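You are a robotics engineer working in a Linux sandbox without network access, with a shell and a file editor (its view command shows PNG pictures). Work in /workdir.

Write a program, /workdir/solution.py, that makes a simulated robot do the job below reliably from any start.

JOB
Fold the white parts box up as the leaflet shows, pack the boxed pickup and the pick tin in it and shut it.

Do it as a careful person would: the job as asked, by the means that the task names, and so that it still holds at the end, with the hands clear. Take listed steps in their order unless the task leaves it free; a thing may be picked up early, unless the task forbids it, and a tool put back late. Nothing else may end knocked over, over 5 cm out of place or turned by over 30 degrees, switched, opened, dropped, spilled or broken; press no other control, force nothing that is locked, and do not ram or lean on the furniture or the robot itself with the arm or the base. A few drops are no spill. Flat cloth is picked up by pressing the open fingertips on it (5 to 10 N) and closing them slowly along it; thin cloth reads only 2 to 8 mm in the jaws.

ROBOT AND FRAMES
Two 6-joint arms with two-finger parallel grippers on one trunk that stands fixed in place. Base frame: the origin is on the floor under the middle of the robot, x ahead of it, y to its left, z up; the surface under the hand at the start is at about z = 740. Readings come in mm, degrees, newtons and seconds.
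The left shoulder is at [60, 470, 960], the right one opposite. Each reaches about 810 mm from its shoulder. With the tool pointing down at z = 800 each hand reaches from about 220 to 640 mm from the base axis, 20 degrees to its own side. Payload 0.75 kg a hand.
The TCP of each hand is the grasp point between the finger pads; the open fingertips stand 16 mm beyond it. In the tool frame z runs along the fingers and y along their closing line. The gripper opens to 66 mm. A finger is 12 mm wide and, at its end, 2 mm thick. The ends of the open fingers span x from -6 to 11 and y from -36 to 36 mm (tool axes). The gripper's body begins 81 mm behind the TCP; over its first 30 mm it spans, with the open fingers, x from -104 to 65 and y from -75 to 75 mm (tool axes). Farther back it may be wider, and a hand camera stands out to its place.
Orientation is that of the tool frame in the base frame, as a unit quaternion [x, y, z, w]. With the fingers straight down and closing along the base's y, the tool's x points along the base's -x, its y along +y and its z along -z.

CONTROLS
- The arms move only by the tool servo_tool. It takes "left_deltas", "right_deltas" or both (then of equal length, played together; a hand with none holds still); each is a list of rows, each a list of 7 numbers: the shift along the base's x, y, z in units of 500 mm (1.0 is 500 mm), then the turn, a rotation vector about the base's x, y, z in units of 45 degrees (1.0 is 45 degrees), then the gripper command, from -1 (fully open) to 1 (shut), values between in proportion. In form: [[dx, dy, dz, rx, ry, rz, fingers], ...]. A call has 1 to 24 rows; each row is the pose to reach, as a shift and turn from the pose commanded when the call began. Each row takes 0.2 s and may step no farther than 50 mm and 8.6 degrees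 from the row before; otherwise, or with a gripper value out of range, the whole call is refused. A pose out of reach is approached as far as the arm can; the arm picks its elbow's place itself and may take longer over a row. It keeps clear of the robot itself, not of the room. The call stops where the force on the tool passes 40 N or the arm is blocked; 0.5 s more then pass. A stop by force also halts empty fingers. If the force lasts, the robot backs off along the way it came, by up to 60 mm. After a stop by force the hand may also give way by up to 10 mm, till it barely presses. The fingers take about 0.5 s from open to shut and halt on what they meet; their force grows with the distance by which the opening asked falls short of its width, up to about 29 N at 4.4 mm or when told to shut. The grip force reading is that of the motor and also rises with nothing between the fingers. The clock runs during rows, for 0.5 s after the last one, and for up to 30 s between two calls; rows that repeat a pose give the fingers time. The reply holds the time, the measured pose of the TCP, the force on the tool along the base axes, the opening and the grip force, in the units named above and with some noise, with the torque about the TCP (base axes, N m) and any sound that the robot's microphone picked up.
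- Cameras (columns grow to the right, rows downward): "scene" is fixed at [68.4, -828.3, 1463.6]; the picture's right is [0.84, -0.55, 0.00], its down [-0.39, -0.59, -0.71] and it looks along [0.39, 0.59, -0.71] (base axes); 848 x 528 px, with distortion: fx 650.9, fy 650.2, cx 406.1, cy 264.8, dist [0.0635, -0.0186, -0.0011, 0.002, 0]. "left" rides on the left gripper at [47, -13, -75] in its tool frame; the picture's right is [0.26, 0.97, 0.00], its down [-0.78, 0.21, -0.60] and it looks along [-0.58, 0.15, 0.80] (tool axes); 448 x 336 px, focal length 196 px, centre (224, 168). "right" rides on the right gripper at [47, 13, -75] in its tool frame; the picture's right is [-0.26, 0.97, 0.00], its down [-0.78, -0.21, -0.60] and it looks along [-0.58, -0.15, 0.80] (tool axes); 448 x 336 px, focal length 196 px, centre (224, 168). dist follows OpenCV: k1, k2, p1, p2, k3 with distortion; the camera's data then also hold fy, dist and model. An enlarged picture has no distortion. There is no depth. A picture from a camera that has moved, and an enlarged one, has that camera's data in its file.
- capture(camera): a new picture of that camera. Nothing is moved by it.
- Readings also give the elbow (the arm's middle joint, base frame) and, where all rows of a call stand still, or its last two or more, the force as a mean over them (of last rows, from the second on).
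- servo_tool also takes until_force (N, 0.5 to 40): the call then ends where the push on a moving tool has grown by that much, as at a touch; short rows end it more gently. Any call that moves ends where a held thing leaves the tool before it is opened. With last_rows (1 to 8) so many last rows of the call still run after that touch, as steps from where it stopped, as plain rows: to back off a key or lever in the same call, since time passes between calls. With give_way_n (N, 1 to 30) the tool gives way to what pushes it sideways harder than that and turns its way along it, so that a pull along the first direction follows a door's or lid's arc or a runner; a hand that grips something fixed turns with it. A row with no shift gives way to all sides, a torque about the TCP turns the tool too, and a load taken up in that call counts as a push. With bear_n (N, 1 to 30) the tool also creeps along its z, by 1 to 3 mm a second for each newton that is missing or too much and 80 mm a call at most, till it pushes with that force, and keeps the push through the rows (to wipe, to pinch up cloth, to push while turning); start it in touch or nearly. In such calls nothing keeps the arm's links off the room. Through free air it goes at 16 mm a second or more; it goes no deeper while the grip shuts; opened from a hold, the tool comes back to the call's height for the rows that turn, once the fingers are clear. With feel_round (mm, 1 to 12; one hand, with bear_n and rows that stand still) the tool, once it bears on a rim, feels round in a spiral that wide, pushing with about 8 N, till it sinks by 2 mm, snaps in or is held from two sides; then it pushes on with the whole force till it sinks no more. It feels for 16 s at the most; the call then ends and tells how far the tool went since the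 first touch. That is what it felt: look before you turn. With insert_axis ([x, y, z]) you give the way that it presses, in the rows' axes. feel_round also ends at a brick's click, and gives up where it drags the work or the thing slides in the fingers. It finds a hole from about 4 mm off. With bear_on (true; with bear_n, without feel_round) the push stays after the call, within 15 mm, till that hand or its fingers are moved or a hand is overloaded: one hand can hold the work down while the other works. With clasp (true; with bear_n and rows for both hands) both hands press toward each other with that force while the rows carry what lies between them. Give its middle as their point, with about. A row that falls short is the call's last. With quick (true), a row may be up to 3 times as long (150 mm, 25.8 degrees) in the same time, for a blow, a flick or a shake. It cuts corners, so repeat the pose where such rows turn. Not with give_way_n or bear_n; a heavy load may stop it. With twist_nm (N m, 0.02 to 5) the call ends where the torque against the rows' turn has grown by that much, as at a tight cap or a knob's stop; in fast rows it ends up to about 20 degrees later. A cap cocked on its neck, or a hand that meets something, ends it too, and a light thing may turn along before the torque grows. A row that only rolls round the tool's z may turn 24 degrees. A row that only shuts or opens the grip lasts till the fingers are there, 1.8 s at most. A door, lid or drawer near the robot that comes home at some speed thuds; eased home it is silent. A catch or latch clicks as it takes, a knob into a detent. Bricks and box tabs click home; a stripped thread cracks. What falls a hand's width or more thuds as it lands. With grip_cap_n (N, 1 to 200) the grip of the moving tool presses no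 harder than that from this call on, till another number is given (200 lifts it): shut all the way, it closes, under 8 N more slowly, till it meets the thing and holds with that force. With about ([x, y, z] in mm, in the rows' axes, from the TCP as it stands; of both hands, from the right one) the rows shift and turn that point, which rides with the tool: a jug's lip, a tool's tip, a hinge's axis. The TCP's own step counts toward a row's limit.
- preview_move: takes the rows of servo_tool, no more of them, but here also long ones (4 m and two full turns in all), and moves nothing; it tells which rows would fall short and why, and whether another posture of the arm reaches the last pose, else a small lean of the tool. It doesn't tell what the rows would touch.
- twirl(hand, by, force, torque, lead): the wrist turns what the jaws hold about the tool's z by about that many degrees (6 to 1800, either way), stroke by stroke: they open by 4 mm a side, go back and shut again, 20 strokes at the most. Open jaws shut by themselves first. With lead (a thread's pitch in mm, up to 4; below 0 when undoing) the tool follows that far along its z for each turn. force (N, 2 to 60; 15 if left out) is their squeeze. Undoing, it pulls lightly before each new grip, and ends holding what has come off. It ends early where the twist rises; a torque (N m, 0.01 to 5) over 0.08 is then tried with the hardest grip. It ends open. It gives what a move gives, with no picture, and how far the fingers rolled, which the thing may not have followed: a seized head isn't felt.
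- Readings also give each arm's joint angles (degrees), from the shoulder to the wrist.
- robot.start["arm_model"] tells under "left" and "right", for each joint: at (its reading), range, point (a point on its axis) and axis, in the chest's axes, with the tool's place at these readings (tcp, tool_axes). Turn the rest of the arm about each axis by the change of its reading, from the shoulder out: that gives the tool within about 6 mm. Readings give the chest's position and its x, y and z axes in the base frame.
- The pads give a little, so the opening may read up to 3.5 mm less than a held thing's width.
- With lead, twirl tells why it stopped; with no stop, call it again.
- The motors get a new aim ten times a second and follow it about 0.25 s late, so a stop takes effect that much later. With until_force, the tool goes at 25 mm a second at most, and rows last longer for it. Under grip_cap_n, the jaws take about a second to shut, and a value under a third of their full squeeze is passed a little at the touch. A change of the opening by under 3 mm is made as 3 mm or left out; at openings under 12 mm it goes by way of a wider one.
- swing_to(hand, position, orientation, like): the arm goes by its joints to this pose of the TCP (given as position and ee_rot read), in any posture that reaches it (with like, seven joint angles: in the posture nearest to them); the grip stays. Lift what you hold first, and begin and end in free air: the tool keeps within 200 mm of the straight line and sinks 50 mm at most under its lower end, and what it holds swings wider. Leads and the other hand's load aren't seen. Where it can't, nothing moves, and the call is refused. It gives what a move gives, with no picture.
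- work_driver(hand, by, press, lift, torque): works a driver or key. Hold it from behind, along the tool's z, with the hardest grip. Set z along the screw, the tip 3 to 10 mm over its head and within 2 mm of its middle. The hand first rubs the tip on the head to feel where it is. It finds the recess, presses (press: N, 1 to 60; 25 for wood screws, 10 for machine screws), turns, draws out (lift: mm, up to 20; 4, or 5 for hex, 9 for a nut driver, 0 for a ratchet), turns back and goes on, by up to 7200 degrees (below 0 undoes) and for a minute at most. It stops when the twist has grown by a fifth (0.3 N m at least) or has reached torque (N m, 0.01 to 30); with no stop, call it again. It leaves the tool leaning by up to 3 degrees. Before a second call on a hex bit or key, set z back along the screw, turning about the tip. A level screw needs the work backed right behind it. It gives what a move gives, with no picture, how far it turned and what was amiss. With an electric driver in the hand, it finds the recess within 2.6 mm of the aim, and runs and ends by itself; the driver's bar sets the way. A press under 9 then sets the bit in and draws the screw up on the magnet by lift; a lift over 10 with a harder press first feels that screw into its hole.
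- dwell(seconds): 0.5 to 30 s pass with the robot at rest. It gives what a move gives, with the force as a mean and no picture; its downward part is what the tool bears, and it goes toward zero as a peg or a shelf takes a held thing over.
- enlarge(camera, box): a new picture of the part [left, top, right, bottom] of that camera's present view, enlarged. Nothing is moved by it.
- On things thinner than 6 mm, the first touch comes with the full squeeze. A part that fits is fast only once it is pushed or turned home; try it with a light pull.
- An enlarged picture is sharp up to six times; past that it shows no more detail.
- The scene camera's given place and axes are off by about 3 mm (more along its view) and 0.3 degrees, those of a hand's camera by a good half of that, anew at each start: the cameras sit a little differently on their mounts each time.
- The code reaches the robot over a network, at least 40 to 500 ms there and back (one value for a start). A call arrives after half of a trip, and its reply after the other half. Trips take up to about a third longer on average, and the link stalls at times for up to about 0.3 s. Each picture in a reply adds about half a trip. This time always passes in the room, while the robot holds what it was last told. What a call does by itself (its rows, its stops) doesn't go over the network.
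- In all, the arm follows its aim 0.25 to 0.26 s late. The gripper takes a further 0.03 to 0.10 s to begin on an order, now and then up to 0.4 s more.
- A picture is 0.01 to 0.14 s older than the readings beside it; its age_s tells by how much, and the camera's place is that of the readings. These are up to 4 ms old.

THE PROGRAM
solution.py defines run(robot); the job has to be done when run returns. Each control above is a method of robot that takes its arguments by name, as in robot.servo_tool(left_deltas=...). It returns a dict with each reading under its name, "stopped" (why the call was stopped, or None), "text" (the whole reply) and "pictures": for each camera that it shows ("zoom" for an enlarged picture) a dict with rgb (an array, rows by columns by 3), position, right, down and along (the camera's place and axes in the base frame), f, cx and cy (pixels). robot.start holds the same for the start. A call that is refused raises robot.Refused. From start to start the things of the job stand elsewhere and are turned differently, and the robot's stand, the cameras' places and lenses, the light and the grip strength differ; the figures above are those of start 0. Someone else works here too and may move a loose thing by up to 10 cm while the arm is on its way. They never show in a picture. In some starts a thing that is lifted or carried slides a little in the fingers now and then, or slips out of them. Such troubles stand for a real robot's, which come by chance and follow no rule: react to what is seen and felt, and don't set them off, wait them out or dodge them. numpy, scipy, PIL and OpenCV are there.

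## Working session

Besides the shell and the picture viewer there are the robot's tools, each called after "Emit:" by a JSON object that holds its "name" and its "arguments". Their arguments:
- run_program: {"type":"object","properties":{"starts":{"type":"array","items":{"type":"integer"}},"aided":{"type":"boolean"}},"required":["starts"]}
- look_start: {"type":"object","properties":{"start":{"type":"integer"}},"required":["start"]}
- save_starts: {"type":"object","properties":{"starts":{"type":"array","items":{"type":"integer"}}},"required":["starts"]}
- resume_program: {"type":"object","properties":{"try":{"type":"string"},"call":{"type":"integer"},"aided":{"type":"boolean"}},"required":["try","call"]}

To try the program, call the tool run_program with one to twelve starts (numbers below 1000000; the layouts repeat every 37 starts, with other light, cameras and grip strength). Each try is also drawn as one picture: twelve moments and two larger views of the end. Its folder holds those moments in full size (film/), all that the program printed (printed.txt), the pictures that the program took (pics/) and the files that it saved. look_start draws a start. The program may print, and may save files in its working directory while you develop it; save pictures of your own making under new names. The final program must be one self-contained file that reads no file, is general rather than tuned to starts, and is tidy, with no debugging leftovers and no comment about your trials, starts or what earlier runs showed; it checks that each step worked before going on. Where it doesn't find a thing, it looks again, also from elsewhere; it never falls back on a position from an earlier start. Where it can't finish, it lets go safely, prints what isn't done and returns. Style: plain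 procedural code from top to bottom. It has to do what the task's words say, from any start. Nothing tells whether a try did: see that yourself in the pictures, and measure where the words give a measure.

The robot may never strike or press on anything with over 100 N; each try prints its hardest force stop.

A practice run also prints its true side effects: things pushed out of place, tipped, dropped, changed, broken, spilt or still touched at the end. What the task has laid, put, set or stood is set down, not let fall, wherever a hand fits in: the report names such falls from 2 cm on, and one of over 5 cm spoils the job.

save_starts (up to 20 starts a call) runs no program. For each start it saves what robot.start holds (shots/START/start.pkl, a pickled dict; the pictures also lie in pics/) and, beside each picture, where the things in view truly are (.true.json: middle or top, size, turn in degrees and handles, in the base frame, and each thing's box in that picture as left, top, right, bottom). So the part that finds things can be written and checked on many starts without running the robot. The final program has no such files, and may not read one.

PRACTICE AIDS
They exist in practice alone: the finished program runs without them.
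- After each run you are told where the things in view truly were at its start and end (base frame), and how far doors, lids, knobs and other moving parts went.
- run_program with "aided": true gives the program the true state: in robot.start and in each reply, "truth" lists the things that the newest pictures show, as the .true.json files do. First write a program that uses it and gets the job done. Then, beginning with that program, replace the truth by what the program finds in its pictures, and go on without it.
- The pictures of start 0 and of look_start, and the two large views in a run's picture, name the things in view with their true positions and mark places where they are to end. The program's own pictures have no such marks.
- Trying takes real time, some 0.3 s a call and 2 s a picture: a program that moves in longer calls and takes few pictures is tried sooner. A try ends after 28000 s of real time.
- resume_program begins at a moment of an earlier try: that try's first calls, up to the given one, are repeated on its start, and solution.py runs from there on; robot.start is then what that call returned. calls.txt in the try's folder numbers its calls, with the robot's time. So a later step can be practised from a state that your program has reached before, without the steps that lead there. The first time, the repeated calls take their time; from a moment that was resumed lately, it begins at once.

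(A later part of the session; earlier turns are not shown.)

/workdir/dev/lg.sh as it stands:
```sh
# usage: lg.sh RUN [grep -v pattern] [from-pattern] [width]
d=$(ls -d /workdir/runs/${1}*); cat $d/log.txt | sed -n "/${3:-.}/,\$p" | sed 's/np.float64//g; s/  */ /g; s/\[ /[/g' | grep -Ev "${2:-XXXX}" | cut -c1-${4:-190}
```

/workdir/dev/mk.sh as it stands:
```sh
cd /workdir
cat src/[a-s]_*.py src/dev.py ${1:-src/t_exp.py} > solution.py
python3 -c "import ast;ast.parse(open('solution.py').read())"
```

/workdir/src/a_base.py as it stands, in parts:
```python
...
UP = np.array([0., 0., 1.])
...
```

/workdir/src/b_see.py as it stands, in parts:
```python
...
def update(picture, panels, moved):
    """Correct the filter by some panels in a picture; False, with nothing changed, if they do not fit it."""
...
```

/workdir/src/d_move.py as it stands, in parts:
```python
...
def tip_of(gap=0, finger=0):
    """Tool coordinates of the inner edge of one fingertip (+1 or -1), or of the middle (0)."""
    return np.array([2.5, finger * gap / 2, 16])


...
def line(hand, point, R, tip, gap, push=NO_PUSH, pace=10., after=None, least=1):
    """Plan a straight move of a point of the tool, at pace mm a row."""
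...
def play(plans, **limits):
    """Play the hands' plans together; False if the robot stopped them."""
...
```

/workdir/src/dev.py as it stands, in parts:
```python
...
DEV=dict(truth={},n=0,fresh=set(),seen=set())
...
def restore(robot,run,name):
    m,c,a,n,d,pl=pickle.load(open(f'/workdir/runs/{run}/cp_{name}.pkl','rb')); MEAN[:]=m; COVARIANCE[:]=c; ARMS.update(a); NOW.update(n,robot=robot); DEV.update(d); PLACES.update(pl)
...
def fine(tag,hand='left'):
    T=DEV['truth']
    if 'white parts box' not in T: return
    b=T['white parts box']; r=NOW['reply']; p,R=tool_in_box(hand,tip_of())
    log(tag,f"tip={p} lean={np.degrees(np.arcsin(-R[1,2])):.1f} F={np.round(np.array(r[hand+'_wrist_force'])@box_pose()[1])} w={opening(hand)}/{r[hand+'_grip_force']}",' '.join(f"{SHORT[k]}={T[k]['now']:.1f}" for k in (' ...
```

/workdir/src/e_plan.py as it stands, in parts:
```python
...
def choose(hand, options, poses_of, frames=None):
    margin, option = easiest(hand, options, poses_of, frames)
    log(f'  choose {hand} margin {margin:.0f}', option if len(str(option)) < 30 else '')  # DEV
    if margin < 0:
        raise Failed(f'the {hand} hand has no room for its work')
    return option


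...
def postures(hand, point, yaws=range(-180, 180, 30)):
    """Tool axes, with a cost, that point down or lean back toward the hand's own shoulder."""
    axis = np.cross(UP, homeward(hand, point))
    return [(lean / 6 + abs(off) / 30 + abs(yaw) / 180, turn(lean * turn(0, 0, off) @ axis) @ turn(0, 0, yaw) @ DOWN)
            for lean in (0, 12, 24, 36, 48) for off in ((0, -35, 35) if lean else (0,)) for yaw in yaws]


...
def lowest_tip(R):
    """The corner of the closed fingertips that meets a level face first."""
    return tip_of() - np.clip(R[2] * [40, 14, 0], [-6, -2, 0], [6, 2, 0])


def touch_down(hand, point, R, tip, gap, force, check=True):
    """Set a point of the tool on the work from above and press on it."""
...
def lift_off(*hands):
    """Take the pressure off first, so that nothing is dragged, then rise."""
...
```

Emit:
{"name": "resume_program", "arguments": {"try": "runs/045_start4", "call": 395, "aided": true}}

```text
start 4: the program ran to its end; ended at 1538 s after 265 calls; force stops 0; side effects: none; picture: runs/046_start4/film.png
truly, at the start (base frame, mm): white parts box middle [328.0, -105.0, 741.0], turned 172.0 degrees; boxed pickup middle [554.0, 213.0, 750.0], turned -171.0 degrees; white parts box inside top [328.0, -107.0, 743.0], turned 172.0 degrees; pick tin middle [377.0, 276.0, 749.0], turned -58.0 degrees; white parts box inner wall middle [351.0, 58.0, 741.0], turned to -0.0 degrees (shut 90.0, open 0.0); white parts box left side middle [439.0, -121.0, 741.0], turned to 0.0 degrees (shut 90.0, open 0.0); white parts box front wall middle [343.0, 1.0, 741.0], turned to -0.0 degrees (shut 90.0, open 0.0); white parts box back wall middle [312.0, -212.0, 741.0], turned to -0.0 degrees (shut 90.0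, open 0.0); green power plug middle [433.0, 388.0, 745.0], turned -90.0 degrees; white parts box right side middle [217.0, -89.0, 741.0], turned to -0.0 degrees (shut 90.0, open 0.0); white parts box wall top middle [347.0, 29.0, 741.0], turned to -0.0 degrees (shut 90.0, open 0.0); white parts box left front ear middle [454.0, -15.0, 741.0], turned to -0.0 degrees (shut 90.0, open 0.0); white parts box left back ear middle [423.0, -227.0, 741.0], turned to 0.0 degrees (shut 90.0, open 0.0); green power lead middle [340.0, 421.0, 743.0]; white parts box right front ear middle [232.0, 17.0, 741.0], turned to -0.0 degrees (shut 90.0, open 0.0); white parts box right back ear middle [202.0, -195.0, 741.0], turned to 0.0 degrees (shut 90.0, open 0.0)
truly, at the end (base frame, mm): white parts box middle [398.0, -40.0, 741.0], turned -178.0 degrees; boxed pickup middle [399.0, -18.0, 753.0], turned -178.0 degrees; white parts box inside top [398.0, -42.0, 743.0], turned -178.0 degrees; green power lead middle [340.0, 421.0, 743.0]; bush nut middle [291.0, -555.0, 753.0], turned -90.0 degrees; bush nut middle [291.0, -597.0, 753.0], turned -90.0 degrees; red jack plug middle [423.0, 527.0, 747.0], turned -90.0 degrees; green power plug middle [433.0, 452.0, 745.0], turned -90.0 degrees; green power plug middle [433.0, 388.0, 745.0], turned -90.0 degrees; bush nut middle [291.0, -639.0, 753.0], turned -90.0 degrees; peg board middle [274.0, -660.0, 749.0], turned -90.0 degrees; white parts box back wall middle [401.0, -123.0, 767.0], turned to 87.7 degrees (shut 90.0, open 0.0); machine head middle [276.0, -833.0, 759.0], turned 90.0 degrees
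truly, parts that move: white parts box inner wall turns from 90 (shut) to 0 (open) degrees: -0 at the start, -0 to 109.8 on the way, 99.1 at the end; white parts box left side turns from 90 (shut) to 0 (open) degrees: 0 at the start, 0 to 89.7 on the way, 89.7 at the end; white parts box front wall turns from 90 (shut) to 0 (open) degrees: -0 at the start, -0 to 91.5 on the way, 89.5 at the end; white parts box back wall turns from 90 (shut) to 0 (open) degrees: -0 at the start, -1.3 to 90.6 on the way, 87.7 at the end; white parts box right side turns from 90 (shut) to 0 (open) degrees: -0 at the start, -0 to 89.7 on the way, 89.7 at the end; white parts box wall top turns from 90 (shut) to 0 (open) degrees: -0 at the start, -0 to 88.4 on the way, 80 at the end; white parts box left front ear turns from 90 (shut) to 0 (open) degrees: -0 at the start, -0 to 107 on the way, 89.6 at the end; white parts box left back ear turns from 90 (shut) to 0 (open) degrees: 0 at the start, 0 to 94.7 on the way, 89.9 at the end
shut: the lid does not stay shut
```

```bash
cd /workdir; sh dev/lg.sh 046 'choose|^ look[0-9]+ [lr][0-9/]+ box' '.' 190 | sed 's/ box=\[[^]]*\]//; s/ tip=\[[^]]*\]//'
```

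```text
STEP close_front 0
 look86 NOFIT l18/59 Eff=95~1(90) Efn=97~1(90) off=[-2.2 2.4 0.6]
 look87 s167/245 off=[-1. -1. -0.2]
 . l #402 miss=[-0.9 0. 1.1] F=[1 0 10] w=0.0/0.0 | T=79 I=100 box=398,-49,-2 t0
 . l #403 miss=[-0.9 0.3 0.9] F=[6 -6 18] w=0.0/0.0 | 
CHECKPOINT close_front call 409
STEP raise_wings_and_flap 0
 slide [397. -50. -2.2] [392. -35. 0.] {'right': 25}
 look88 NOFIT r52/122 T=90~0(80) I=90~0(99) off=[-1. -2. -0.2]
 look89 s194/262 off=[-3.2 -1.1 0.2]
 look90 s300/347 off=[-2.6 -1.3 0.2]
bite far wing -3 r #424 miss=[-0. 0.1 0.2] F=[-7 -4 21] w=56.1/0.3 | box=394,-37,-1 t0
 gripped 51.8 expected 51.8
done inset 8 r #426 miss=[-9.1 0.7 -7.5] F=[3 2 14] w=21.4/0.0 | Wf=18 box=397,-36,-2 t0
 look92 s221/268 r72/112 s247/300 r108/157 Wf=17~2(18) off=[-2.5 -1.6 -0.2]
bite far wing 17 r #434 miss=[-1.4 -0.7 0.4] F=[-3 -2 25] w=66.0/1.6 | box=395,-36,-3 t0
 gripped 61.7 expected 61.0
done inset 19 r #436 miss=[-1.7 1. 1.3] F=[7 1 19] w=47.7/6.0 | Wf=79
 look94 s223/272 r67/123 s248/304 r112/168 Wf=41~1(39) off=[-2.5 -1.6 -0.7]
bite far wing 41 r #444 miss=[-0.3 0.7 0.6] F=[-1 -1 22] w=66.0/0.1 | Wf=39 box=393,-36,-3 t0
done inset 27 r #446 miss=[0.4 0.7 1.7] F=[7 1 21] w=9.9/14.9 | Wf=156
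 look96 s231/272 r72/122 s253/298 r108/168 Wf=82~1(82) off=[-2.2 -1.4 -0.1]
 slide [385.8 -37.4 -4.1] [392. -35. 0.] {'left': 25, 'right': 25}
 look99 s295/347 off=[-2.7 -1. -0. ]
bite far wing 82 r #471 miss=[0.2 -0.3 0.6] F=[-4 -2 22] w=61.7/1.7 | Wf=82 box=399,-31,-2 t0
done inset 45 r #473 miss=[1.8 0.1 0.9] F=[4 1 20] w=8.7/0.2 | Wf=172
 look101 s221/267 r71/135 s238/303 r113/182 Wf=92~0(92) off=[-2.3 -0.8 -0.1]
bite near wing 0 r #481 miss=[-0.6 0.2 0.6] F=[0 -1 22] w=57.4/0.0 | Wf=92 box=396,-31,-2 t0
 gripped 50.5 expected 52.0
done inset 8 r #483 miss=[-0.4 0.3 1.4] F=[-13 -8 32] w=46.2/7.8 | Wn=52
 look103 s189/238 r67/121 s235/284 r112/167 Wn=24~1(23) off=[-2. -1.5 -0.7]
bite near wing 24 r #492 miss=[-0.4 -1.1 0.6] F=[-1 -3 22] w=65.7/0.1 | Wn=23 box=400,-28,-1 t0
 gripped 57.7 expected 61.0
done inset 20 r #494 miss=[3.5 -0.7 -1. ] F=[-7 -5 26] w=36.6/0.1 | Wn=97
 look105 s202/248 r0/0 s246/294 r30/31 Wn=55~0(55) off=[-1.8 -1.4 0.2]
bite near wing 55 r #503 miss=[0.5 -0.2 1.3] F=[4 2 18] w=66.0/0.2 | Wn=55 box=404,-24,-1 t0
done inset 34 r #505 miss=[1.2 0.2 2. ] F=[-13 -7 36] w=10.2/15.4 | Wn=164
 look107 s189/232 r77/178 s230/278 r113/224 Wn=87~0(87) off=[-2.5 -1. -0.6]
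 slide [406.5 -22. -0.6] [392. -35. 0.] {'right': 25}
 look109 s282/336 off=[-2.2 -1.1 0. ]
 look110 NOFIT r107/269 off=[-2.2 -1.1 0. ]
 look111 s236/294 off=[-2.2 -1. 0. ]
bite near wing 87 r #525 miss=[-1.3 -0.7 0.3] F=[3 1 19] w=58.0/1.6 | Wn=87 box=396,-33,0 t0
done inset 45 r #527 miss=[-0.6 -0.7 1.4] F=[-10 -4 28] w=10.8/0.0 | Wn=170
 look112 s181/229 r73/171 s225/275 r102/216 Wn=96~0(95) off=[-2.5 -1. 0.1]
bite flap -0 r #535 miss=[0.2 -1.1 0.5] F=[2 1 16] w=57.4/1.0 | Wn=95 box=400,-32,0 t0
 gripped 49.6 expected 52.7
done inset 8 r #537 miss=[1.3 -0.5 0.8] F=[-5 -8 29] w=45.6/7.6 | P=49
 look114 s195/246 r3/11 s199/251 r46/53 P=21~2(21) off=[-2.1 -0.9 -0.5]
bite flap 21 r #545 miss=[-1. -0.3 0.4] F=[3 1 21] w=66.0/0.3 | P=21 box=402,-26,1 t0
 gripped 57.7 expected 61.0
done inset 19 r #547 miss=[-0.7 2.4 -0.9] F=[-2 -5 26] w=41.2/0.0 | P=88
 look116 s197/244 r6/19 s200/247 r48/62 P=52~2(52) off=[-2.1 -0.4 -0.5]
CHECKPOINT raise_wings_and_flap call 550
STEP pack 0
 see pickup s [(array([554.4, 212.7, 7.5]), 0.6)] || [554. 213. 750. -171. 0.]
 slide [401.9 -24.4 0.5] [392. 10. 0.] {'right': 25}
 look119 s300/349 off=[-2.2 -0.6 0.2]
 carry pickup ((14.0), 0, array([554.4, 212.7, 187.5, 740. ]), array([390.4, 26.4, 181.2, 743. ]))
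 see pickup l [(array([553.8, 211.4, 9.3]), 0.3)] || [554. 213. 750. -171. 0.]
took pickup l #568 miss=[-0.3 2. -3.6] F=[6 -2 2] w=44.3/16.5 | P=52 box=393,8,1 t0
set l #572 miss=[0.4 0.4 -2.1] F=[-1 0 4] w=44.3/17.1 | 
 see pickup l [(array([383.3, 27.5, 0.9]), 1.9)] || [395. 30. 753. -179. 0.]
 see tin s [(array([376.7, 276.2, 5.3]), 0.4)] || [377. 276. 749. -58. 0.]
 carry tin (23.0, 12, array([376.7, 276.2, 280. , 740. ]), array([369.6, -33. , 91.2, 743. ]))
 see tin l [(array([377.5, 274.4, -0. ]), 0.2)] || [377. 276. 749. -58. 0.]
took tin l #587 miss=[0.4 -0.1 -0.1] F=[-2 2 0] w=48.4/13.9 | 
set l #593 miss=[-0.8 -1.6 0.7] F=[-1 1 5] w=48.4/13.8 | 
 see tin l [(array([368.8, -29.2, -0.1]), 0.2)] || [372. -28. 752. 112. 0.]
CHECKPOINT pack call 598
STEP shut 0
 slide [390.8 7.4 1.2] [392. -55. 0.] {'right': 25}
 look126 s279/369 off=[-2.6 -1.5 -0.5]
 . l #615 miss=[0.1 0.2 0.7] F=[2 -2 18] w=0.0/6.9 | box=399,-43,2 t0
 . r #619 miss=[-1.6 -0.6 0.3] F=[-2 -1 3] w=36.3/0.1 | 
 . r #620 miss=[-1.7 0.1 -1. ] F=[-1 -1 4] w=2.2/14.5 | 
 look129 s114/181 r42/81 s262/364 r102/160 B=18~1(16) L=14~2(17) P=47~1(46) off=[-2.5 -1.6 0.2]
CHECKPOINT raised call 627
 . r #630 miss=[-0.3 -1. 0.8] F=[4 -1 -3] w=0.0/8.9 | B=16 L=17 P=46
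 . r #631 miss=[-1.6 -1.2 0.6] F=[0 -1 -2] w=0.0/8.4 | B=29 L=26
 . r #632 miss=[-1.7 -0.5 2.6] F=[-3 -2 0] w=10.2/0.1 | B=41 L=36
 . r #633 miss=[-1.7 -1.9 -0.4] F=[-3 -2 2] w=41.5/0.1 | B=53 L=40
 . r #634 miss=[-1.6 -2.7 -1.4] F=[-2 -3 2] w=66.0/0.1 | B=70
 . r #635 miss=[-2.9 0.1 1.3] F=[-3 -3 4] w=66.0/0.1 | B=85
 . r #636 miss=[-2.9 0.2 -0.2] F=[-4 -3 4] w=63.2/1.4 | B=91 L=43
 . r #637 miss=[-2.5 -1. -0.7] F=[-4 -2 5] w=60.8/0.9 | L=55
 look130 s33/39 l0/0 s86/91 l11/11 L=56~2(56) P=45~3(46) off=[-2.4 -2.2 -0.8]
 . l #642 miss=[0.6 0.5 -2.7] F=[-3 3 2] w=34.4/0.1 | L=56
 . l #643 miss=[0.5 -0.9 -1.1] F=[0 1 3] w=34.4/0.1 | L=59 P=66
 . l #644 miss=[0.4 -0.5 -2.5] F=[-3 4 3] w=34.7/0.5 | B=87 L=62 P=82
 . l #645 miss=[2.4 -0. -1.7] F=[-3 6 2] w=31.9/0.0 | B=85 L=66 P=97
 . l #646 miss=[0.2 -1.8 -1.7] F=[1 2 3] w=31.9/0.5 | Ebf=90 Ebn=90 L=68
 . l #647 miss=[0.1 -1.2 -1.9] F=[1 2 2] w=29.4/1.2 | L=75
 . l #648 miss=[0.8 -0.4 -3.6] F=[1 2 3] w=26.7/0.6 | B=86 L=81 P=92 box=399,-45,1 t0
 . l #649 miss=[1.4 -1.7 -2.8] F=[1 0 3] w=19.2/0.6 | L=86
 . l #650 miss=[-2.3 -1.1 -4.3] F=[-4 4 1] w=32.2/0.2 | box=398,-41,2 t0
 . l #651 miss=[-1.4 -1.1 -6.8] F=[0 -3 -1] w=66.0/0.6 | P=91
 . l #652 miss=[-2.7 0.2 -8. ] F=[1 -1 3] w=66.0/1.0 | L=92 P=88
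 . l #653 miss=[-2.7 0.7 -4.4] F=[-1 0 6] w=66.0/0.9 | Sf=90 Sn=90 L=94 P=86
 look131 s46/92 s88/113 L=75~2(95) P=89~2(85) Ebf=94~1(90) Ebn=95~1(90) off=[-0.9 -10.2 -0.3] BAD
FAILED the lid does not stay shut
```

View /workdir/runs/046_start4/film.png

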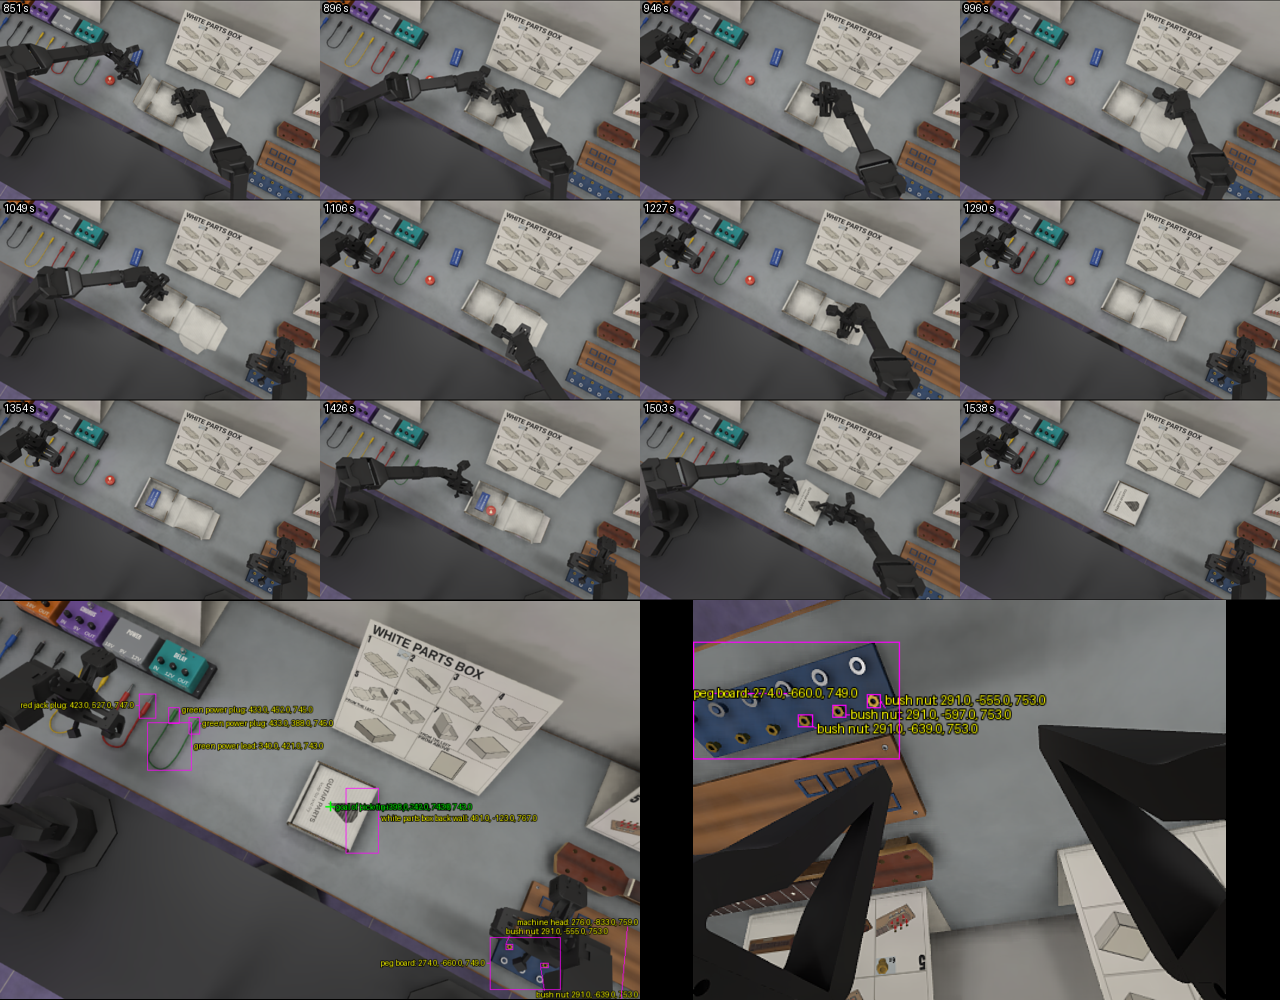

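```bash
cd /workdir; sh dev/lg.sh 031 'xx' '.' 220 | sed 's/ rot=\[[^]]*\]//' | tail -14; python3 - <<'E'
import pickle
from PIL import Image
p=pickle.load(open('/workdir/runs/046_start4/p131.pkl','rb'))
Image.fromarray(p[0][0]['rgb']).save('/tmp/m0.png')
for k,t in p[6].items():
    if 'now' in t: print(k,t['now'],end='; ')
E
```

```text
right_ee_rot: [0.03, 0.998, 0.054, -0.008]
right_wrist_force: [2.6, 1.0, 0.5]
right_torque: [0.03, 0.04, -0.02]
right_gripper_width: 65.6
right_grip_force: 0.2
right_joint angles: [4.5, -18.6, 0.0, 126.9, 6.6, 72.0, 5.8]
right_elbow: [21.1, -473.0, 1263.2]
left joints allow a turn about the tool's z of: [140.0, -200.0]
chest position: [-0.4, -0.1, 959.9]
chest axes: [[1.0, 0.0, 0.0002], [0.0, 1.0, 0.0], [-0.0002, 0.0, 1.0]]
stops so far: 1, the hardest at 40 N
up l #315 tip=[2. 75.5 68.7] miss=[0.8 -0.6 1.7] F=[0.9 -2.7 -2.4] w=0.0/23.2 | Sf=90 Sn=90 Ebf=94 Ebn=98 F=89 T=90 I=90 box=370,-64,742,7 t0
 look63 s 197/341 Sf=85 Sn=84 Eff=93 Efn=93 Ebf=94 Ebn=97 F=90~2 T=76~2 I=103~2 box=372.4,-67.8,7.4 || box=370,-64,742,7 t0
CHECKPOINT locked call 318
inner 99.1; far side 89.7; front 89.5; back 87.7; near side 89.7; top 80.0; far front ear 89.6; far back ear 89.9; near front ear 89.6; near back ear 89.9; flap 85.0; lid 94.8; far wing 91.4; near wing 94.3; 
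```

View /tmp/m0.png

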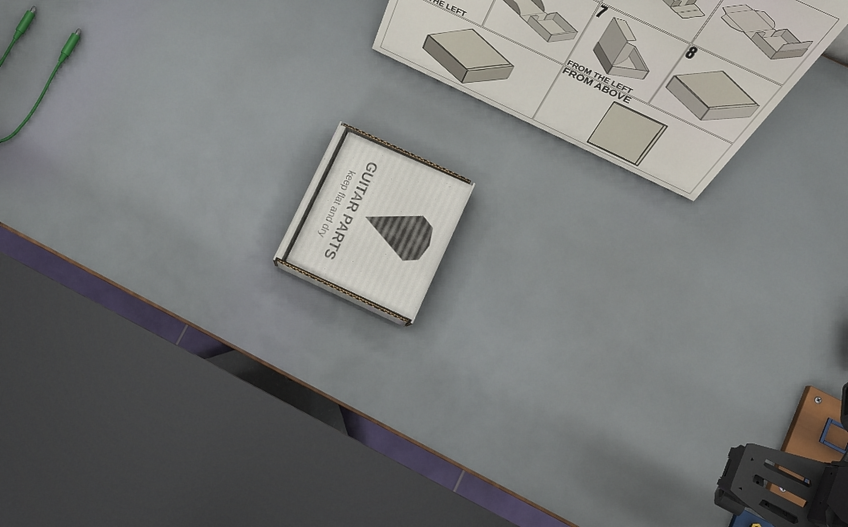

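```bash
cd /workdir; grep -E "tip=|heard" runs/031_start12/log.txt | sed 's/np.float64//g; s/  */ /g; s/ rot=\[[^]]*\]//' | cut -c1-200; python3 - <<'E'
import pickle
p=pickle.load(open('/workdir/runs/046_start4/p131.pkl','rb'))
for k in ('inner','top','front','lid','flap','white parts box','white parts box inside','inside'):
    if k in p[6]: print(k,p[6][k])
print(list(p[6]))
E
```

```text
 >> heard: click, click
3 l #310 tip=[ 1.2 75.8 55.6] miss=[ 1.2 -0.7 0.6] F=[-2.2 4.5 4.7] w=0.0/22.8 | Sf=90 Sn=90 Ebf=94 Ebn=98 F=90 T=81 I=98 box=370,-65,742,7 t0
6 l #311 tip=[ 1.2 75.2 55.4] miss=[ 1.2 -1.3 0.4] F=[ 1.9 -5. 12.6] w=0.0/23.5 | Sf=90 Sn=90 Ebf=94 Ebn=98 F=90 T=82 I=97 box=370,-65,742,7 t0
10 l #312 tip=[ 1.1 76.1 55.5] miss=[ 1.1 -0.4 0.5] F=[-1.9 3.2 12.3] w=0.0/23.5 | Sf=90 Sn=90 Ebf=94 Ebn=98 F=90 T=84 I=95 box=370,-65,742,7 t0
14 l #313 tip=[ 1.1 76.1 55.3] miss=[ 1.1 -0.4 0.3] F=[-1.5 1. 14.4] w=0.0/23.3 | Sf=90 Sn=90 Ebf=94 Ebn=98 F=90 T=87 I=93 box=370,-65,742,7 t0
18 l #314 tip=[ 1.3 76.1 55. ] miss=[ 1.3 -0.4 -0. ] F=[-0.7 0.1 19.8] w=0.0/23.1 | Sf=90 Sn=90 Ebf=94 Ebn=98 F=90 T=90 I=90 box=370,-65,742,7 t0
up l #315 tip=[ 2. 75.5 68.7] miss=[ 0.8 -0.6 1.7] F=[ 0.9 -2.7 -2.4] w=0.0/23.2 | Sf=90 Sn=90 Ebf=94 Ebn=98 F=89 T=90 I=90 box=370,-64,742,7 t0
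inner {'name': 'white parts box inner wall', 'centre': [396.0, 34.0, 769.0], 'handles': [[396.0, 34.0, 751.0]], 'moves': 'turns', 'axis': [1.0, 0.03, 0.0], 'pivot': [396.0, 35.0, 794.0], 'now': 99.1, 'shut_open': [90.0, 0.0]}
top {'name': 'white parts box wall top', 'centre': [395.0, 38.0, 793.0], 'moves': 'turns', 'axis': [1.0, 0.03, 0.0], 'pivot': [395.0, 42.0, 792.0], 'now': 80.0, 'shut_open': [90.0, 0.0]}
front {'name': 'white parts box front wall', 'centre': [395.0, 42.0, 767.0], 'moves': 'turns', 'axis': [1.0, 0.03, 0.0], 'pivot': [395.0, 41.0, 741.0], 'now': 89.5, 'shut_open': [90.0, 0.0]}
lid {'name': 'white parts box lid', 'centre': [398.0, -47.0, 789.0], 'moves': 'turns', 'axis': [-1.0, -0.03, 0.0], 'pivot': [401.0, -124.0, 792.0], 'now': 94.8, 'shut_open': [90.0, 0.0]}
flap {'name': 'white parts box lid flap', 'centre': [396.0, 30.0, 765.0], 'handles': [[396.0, 31.0, 751.0]], 'moves': 'turns', 'axis': [-1.0, -0.03, 0.0], 'pivot': [396.0, 29.0, 786.0], 'now': 85.0, 'shut_open': [90.0, 0.0]}
white parts box {'name': 'white parts box', 'centre': [398.0, -40.0, 741.0], 'size': [173.0, 163.0, 3.0], 'yaw': -178.0, 'tilt': 0, 'foot_top_z': [740.0, 743.0]}
inside {'name': 'white parts box inside', 'top': [398.0, -42.0, 743.0], 'size': [146.0, 126.0], 'yaw': -178.0}
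['white parts box', 'boxed pickup', 'inside', 'pick tin', 'inner', 'far side', 'front', 'back', 'green power plug', 'near side', 'top', 'far front ear', 'far back ear', 'green power lead', 'near front ear', 'near back ear', 'red jack plug', 'bush nut', 'flap', 'lid', 'far wing', 'peg board', 'near wing', 'leaflet', 'machine head']
```

```bash
cd /workdir; cat > src/t_exp.py <<'E'
def run(robot):
    restore(robot,'045_start4','locked'); DEV.update(assist=True,strict=True)
    hand='left'
    for u,v in ((0,75),(50,75),(-50,75)):
        point = np.array([u, v, 55.])
        R = choose(hand, postures(hand, point, (-90, 90)), lambda R: [(point, R, tip_of(), 0)])
        touch_down(hand, point, R, lowest_tip(R), 0, 3)
        for force in (10, 18, 23, 27, 27):
            if not play({hand: line(hand,point, R, lowest_tip(R), 0, -force * UP,least=5)}): break
            fine(f"{u} {force} S={DEV['truth']['far side']['now']},{DEV['truth']['near side']['now']}")
        lift_off(hand); fine('off')
E
sh dev/mk.sh
```

```text
(no output)
```

Emit:
{"name": "resume_program", "arguments": {"try": "runs/045_start4", "call": 395, "aided": true}}

```text
start 4: the program ran to its end; ended at 984 s after 37 calls; force stops 0; side effects: po box is still touched; picture: runs/047_start4/film.png
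truly, at the start (base frame, mm): white parts box middle [328.0, -105.0, 741.0], turned 172.0 degrees; boxed pickup middle [554.0, 213.0, 750.0], turned -171.0 degrees; white parts box inside top [328.0, -107.0, 743.0], turned 172.0 degrees; pick tin middle [377.0, 276.0, 749.0], turned -58.0 degrees; white parts box inner wall middle [351.0, 58.0, 741.0], turned to -0.0 degrees (shut 90.0, open 0.0); white parts box left side middle [439.0, -121.0, 741.0], turned to 0.0 degrees (shut 90.0, open 0.0); white parts box front wall middle [343.0, 1.0, 741.0], turned to -0.0 degrees (shut 90.0, open 0.0); white parts box back wall middle [312.0, -212.0, 741.0], turned to -0.0 degrees (shut 90.0, open 0.0); green power plug middle [433.0, 388.0, 745.0], turned -90.0 degrees; white parts box right side middle [217.0, -89.0, 741.0], turned to -0.0 degrees (shut 90.0, open 0.0); white parts box wall top middle [347.0, 29.0, 741.0], turned to -0.0 degrees (shut 90.0, open 0.0); white parts box left front ear middle [454.0, -15.0, 741.0], turned to -0.0 degrees (shut 90.0, open 0.0); white parts box left back ear middle [423.0, -227.0, 741.0], turned to 0.0 degrees (shut 90.0, open 0.0); green power lead middle [340.0, 421.0, 743.0]; white parts box right front ear middle [232.0, 17.0, 741.0], turned to -0.0 degrees (shut 90.0, open 0.0); white parts box right back ear middle [202.0, -195.0, 741.0], turned to 0.0 degrees (shut 90.0, open 0.0)
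truly, at the end (base frame, mm): white parts box middle [397.0, -48.0, 741.0], turned 178.0 degrees; boxed pickup middle [554.0, 213.0, 750.0], turned -171.0 degrees; white parts box inside top [397.0, -49.0, 743.0], turned 178.0 degrees; pick tin middle [377.0, 276.0, 749.0], turned -58.0 degrees; white parts box wall top middle [400.0, 31.0, 792.0], turned to 91.5 degrees (shut 90.0, open 0.0); white parts box left back ear middle [454.0, -125.0, 767.0], turned to 94.5 degrees (shut 90.0, open 0.0); white parts box back wall middle [395.0, -155.0, 741.0], turned to 0.0 degrees (shut 90.0, open 0.0); white parts box right back ear middle [337.0, -121.0, 767.0], turned to 96.3 degrees (shut 90.0, open 0.0); white parts box inner wall middle [399.0, 27.0, 767.0], turned to 87.7 degrees (shut 90.0, open 0.0); white parts box front wall middle [400.0, 34.0, 767.0], turned to 89.4 degrees (shut 90.0, open 0.0); white parts box left side middle [484.0, -50.0, 767.0], turned to 89.3 degrees (shut 90.0, open 0.0); white parts box right side middle [311.0, -45.0, 767.0], turned to 89.3 degrees (shut 90.0, open 0.0); white parts box lid middle [392.0, -257.0, 741.0], turned to -0.0 degrees (shut 90.0, open 0.0); white parts box left lid wing middle [493.0, -263.0, 742.0], turned to 0.1 degrees (shut 90.0, open 0.0); white parts box right lid wing middle [290.0, -257.0, 742.0], turned to 0.2 degrees (shut 90.0, open 0.0); white parts box lid flap middle [389.0, -354.0, 742.0], turned to 0.1 degrees (shut 90.0, open 0.0)
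truly, parts that move: white parts box inner wall turns from 90 (shut) to 0 (open) degrees: -0 at the start, -0 to 99.8 on the way, 87.7 at the end; white parts box left side turns from 90 (shut) to 0 (open) degrees: 0 at the start, 0 to 89.3 on the way, 89.3 at the end; white parts box front wall turns from 90 (shut) to 0 (open) degrees: -0 at the start, -0 to 90.1 on the way, 89.4 at the end; white parts box back wall turns from 90 (shut) to 0 (open) degrees: -0 at the start, -0.5 to -0 on the way, 0 at the end; white parts box right side turns from 90 (shut) to 0 (open) degrees: -0 at the start, -0 to 89.3 on the way, 89.3 at the end; white parts box wall top turns from 90 (shut) to 0 (open) degrees: -0 at the start, -0 to 91.5 on the way, 91.5 at the end; white parts box left front ear turns from 90 (shut) to 0 (open) degrees: -0 at the start, -0 to -0 on the way, -0 at the end; white parts box left back ear turns from 90 (shut) to 0 (open) degrees: 0 at the start, 0 to 94.5 on the way, 94.5 at the end
```

```bash
cd /workdir; sh dev/lg.sh 047 'choose' '.' 190 
```

```text
 look86 NOFIT l17/59 box=[395.8 -46.6 -1.4] off=[-2.2 2.4 0.6]
 look87 s165/261 box=[397. -50. -2.2] off=[-1. -1. -0.2]
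0 10 S=88.9,88.8 tip=[0.4 69.3 57.3] lean=9.1 F=[-1. 1. 12.] w=0.0/0.0 F=89.6 T=79.4 I=99.7 [398.0, -49.0, 741.0] 0
0 18 S=88.9,88.8 tip=[0. 69.7 57.2] lean=9.2 F=[2. -2. 17.] w=0.0/0.0 F=89.5 T=79.9 I=99.2 [398.0, -49.0, 742.0] 0
0 23 S=88.9,88.8 tip=[0. 70.1 57. ] lean=9.1 F=[3. -3. 24.] w=0.0/0.0 F=89.4 T=81.8 I=97.4 [398.0, -49.0, 742.0] 0
0 27 S=88.9,88.8 tip=[-0.3 70.6 56.7] lean=8.9 F=[2. -4. 28.] w=0.0/0.0 F=89.4 T=83.7 I=95.4 [398.0, -48.0, 742.0] 0
0 27 S=88.9,88.9 tip=[-0.5 71.1 56.5] lean=8.8 F=[4. -4. 29.] w=0.0/0.0 F=89.4 T=84.9 I=94.3 [398.0, -48.0, 742.0] 0
off tip=[0.8 69. 71.5] lean=9.0 F=[2. -2. -2.] w=0.0/0.1 F=89.5 T=85.2 I=94.0 [398.0, -48.0, 742.0] 0
 look88 NOFIT l21/131 T=80~3(85) I=99~3(94) box=[397. -50. -2.2] off=[-1. -2. -0.2]
 look89 s163/240 T=80~3(85) box=[396.2 -49.6 -2.1] off=[-1.8 -1.6 -0.1]
50 10 S=88.9,88.9 tip=[51.6 70. 56.6] lean=8.4 F=[3. -4. 14.] w=0.0/0.2 F=89.5 T=85.2 I=94.0 [398.0, -48.0, 742.0] 0
50 18 S=88.9,88.9 tip=[51.1 70.4 56.5] lean=8.3 F=[5. -4. 19.] w=0.0/0.1 F=89.4 T=85.2 I=94.0 [398.0, -48.0, 742.0] 0
50 23 S=89.0,88.9 tip=[51. 70.6 56.3] lean=8.1 F=[5. -5. 25.] w=0.0/0.1 F=89.4 T=85.7 I=93.5 [398.0, -48.0, 742.0] 0
50 27 S=89.1,89.1 tip=[50.5 70.9 55.9] lean=8.1 F=[8. -8. 30.] w=0.0/0.1 F=89.4 T=88.2 I=91.0 [398.0, -48.0, 742.0] 0
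50 27 S=89.2,89.2 tip=[50.4 71.1 55.4] lean=8.1 F=[6. -7. 33.] w=0.0/0.0 F=89.4 T=90.5 I=88.8 [398.0, -48.0, 742.0] 0
off tip=[52. 69.9 71.2] lean=8.2 F=[1. -2. -2.] w=0.0/0.0 F=89.4 T=90.7 I=88.5 [398.0, -48.0, 742.0] 0
 look90 NOFIT l24/95 T=80~3(91) I=94~2(88) Sf=85~1(89) box=[396.2 -49.6 -2.1] off=[-1.8 -1.6 -0.1]
 look91 s178/269 Sf=85~1(89) Wf=-4~1(0) box=[395.9 -49.1 -1.9] off=[-2.1 -1.1 0.1]
-50 10 S=89.3,89.3 tip=[-49.2 73.6 55.2] lean=0.3 F=[1. -1. 14.] w=0.0/0.2 F=90.1 T=90.7 I=88.5 [398.0, -48.0, 742.0] 0
-50 18 S=89.3,89.3 tip=[-49.2 73.9 55.2] lean=0.4 F=[3. -4. 21.] w=0.0/0.0 F=89.7 T=90.8 I=88.4 [398.0, -48.0, 742.0] 0
-50 23 S=89.3,89.3 tip=[-49.4 74.3 55. ] lean=0.4 F=[2. -4. 28.] w=0.0/0.0 F=89.5 T=91.1 I=88.1 [398.0, -48.0, 742.0] 0
-50 27 S=89.3,89.3 tip=[-49.4 74.5 54.9] lean=0.4 F=[-0. -1. 33.] w=0.0/0.1 F=89.4 T=91.4 I=87.8 [397.0, -48.0, 742.0] 0
-50 27 S=89.3,89.3 tip=[-49.5 74.6 54.9] lean=0.3 F=[1. -1. 32.] w=0.0/0.1 F=89.4 T=91.5 I=87.7 [397.0, -48.0, 742.0] 0
off tip=[-48.8 73.9 68.7] lean=0.8 F=[0. -0. -3.] w=0.0/0.0 F=89.4 T=91.5 I=87.7 [397.0, -48.0, 741.0] 0
```

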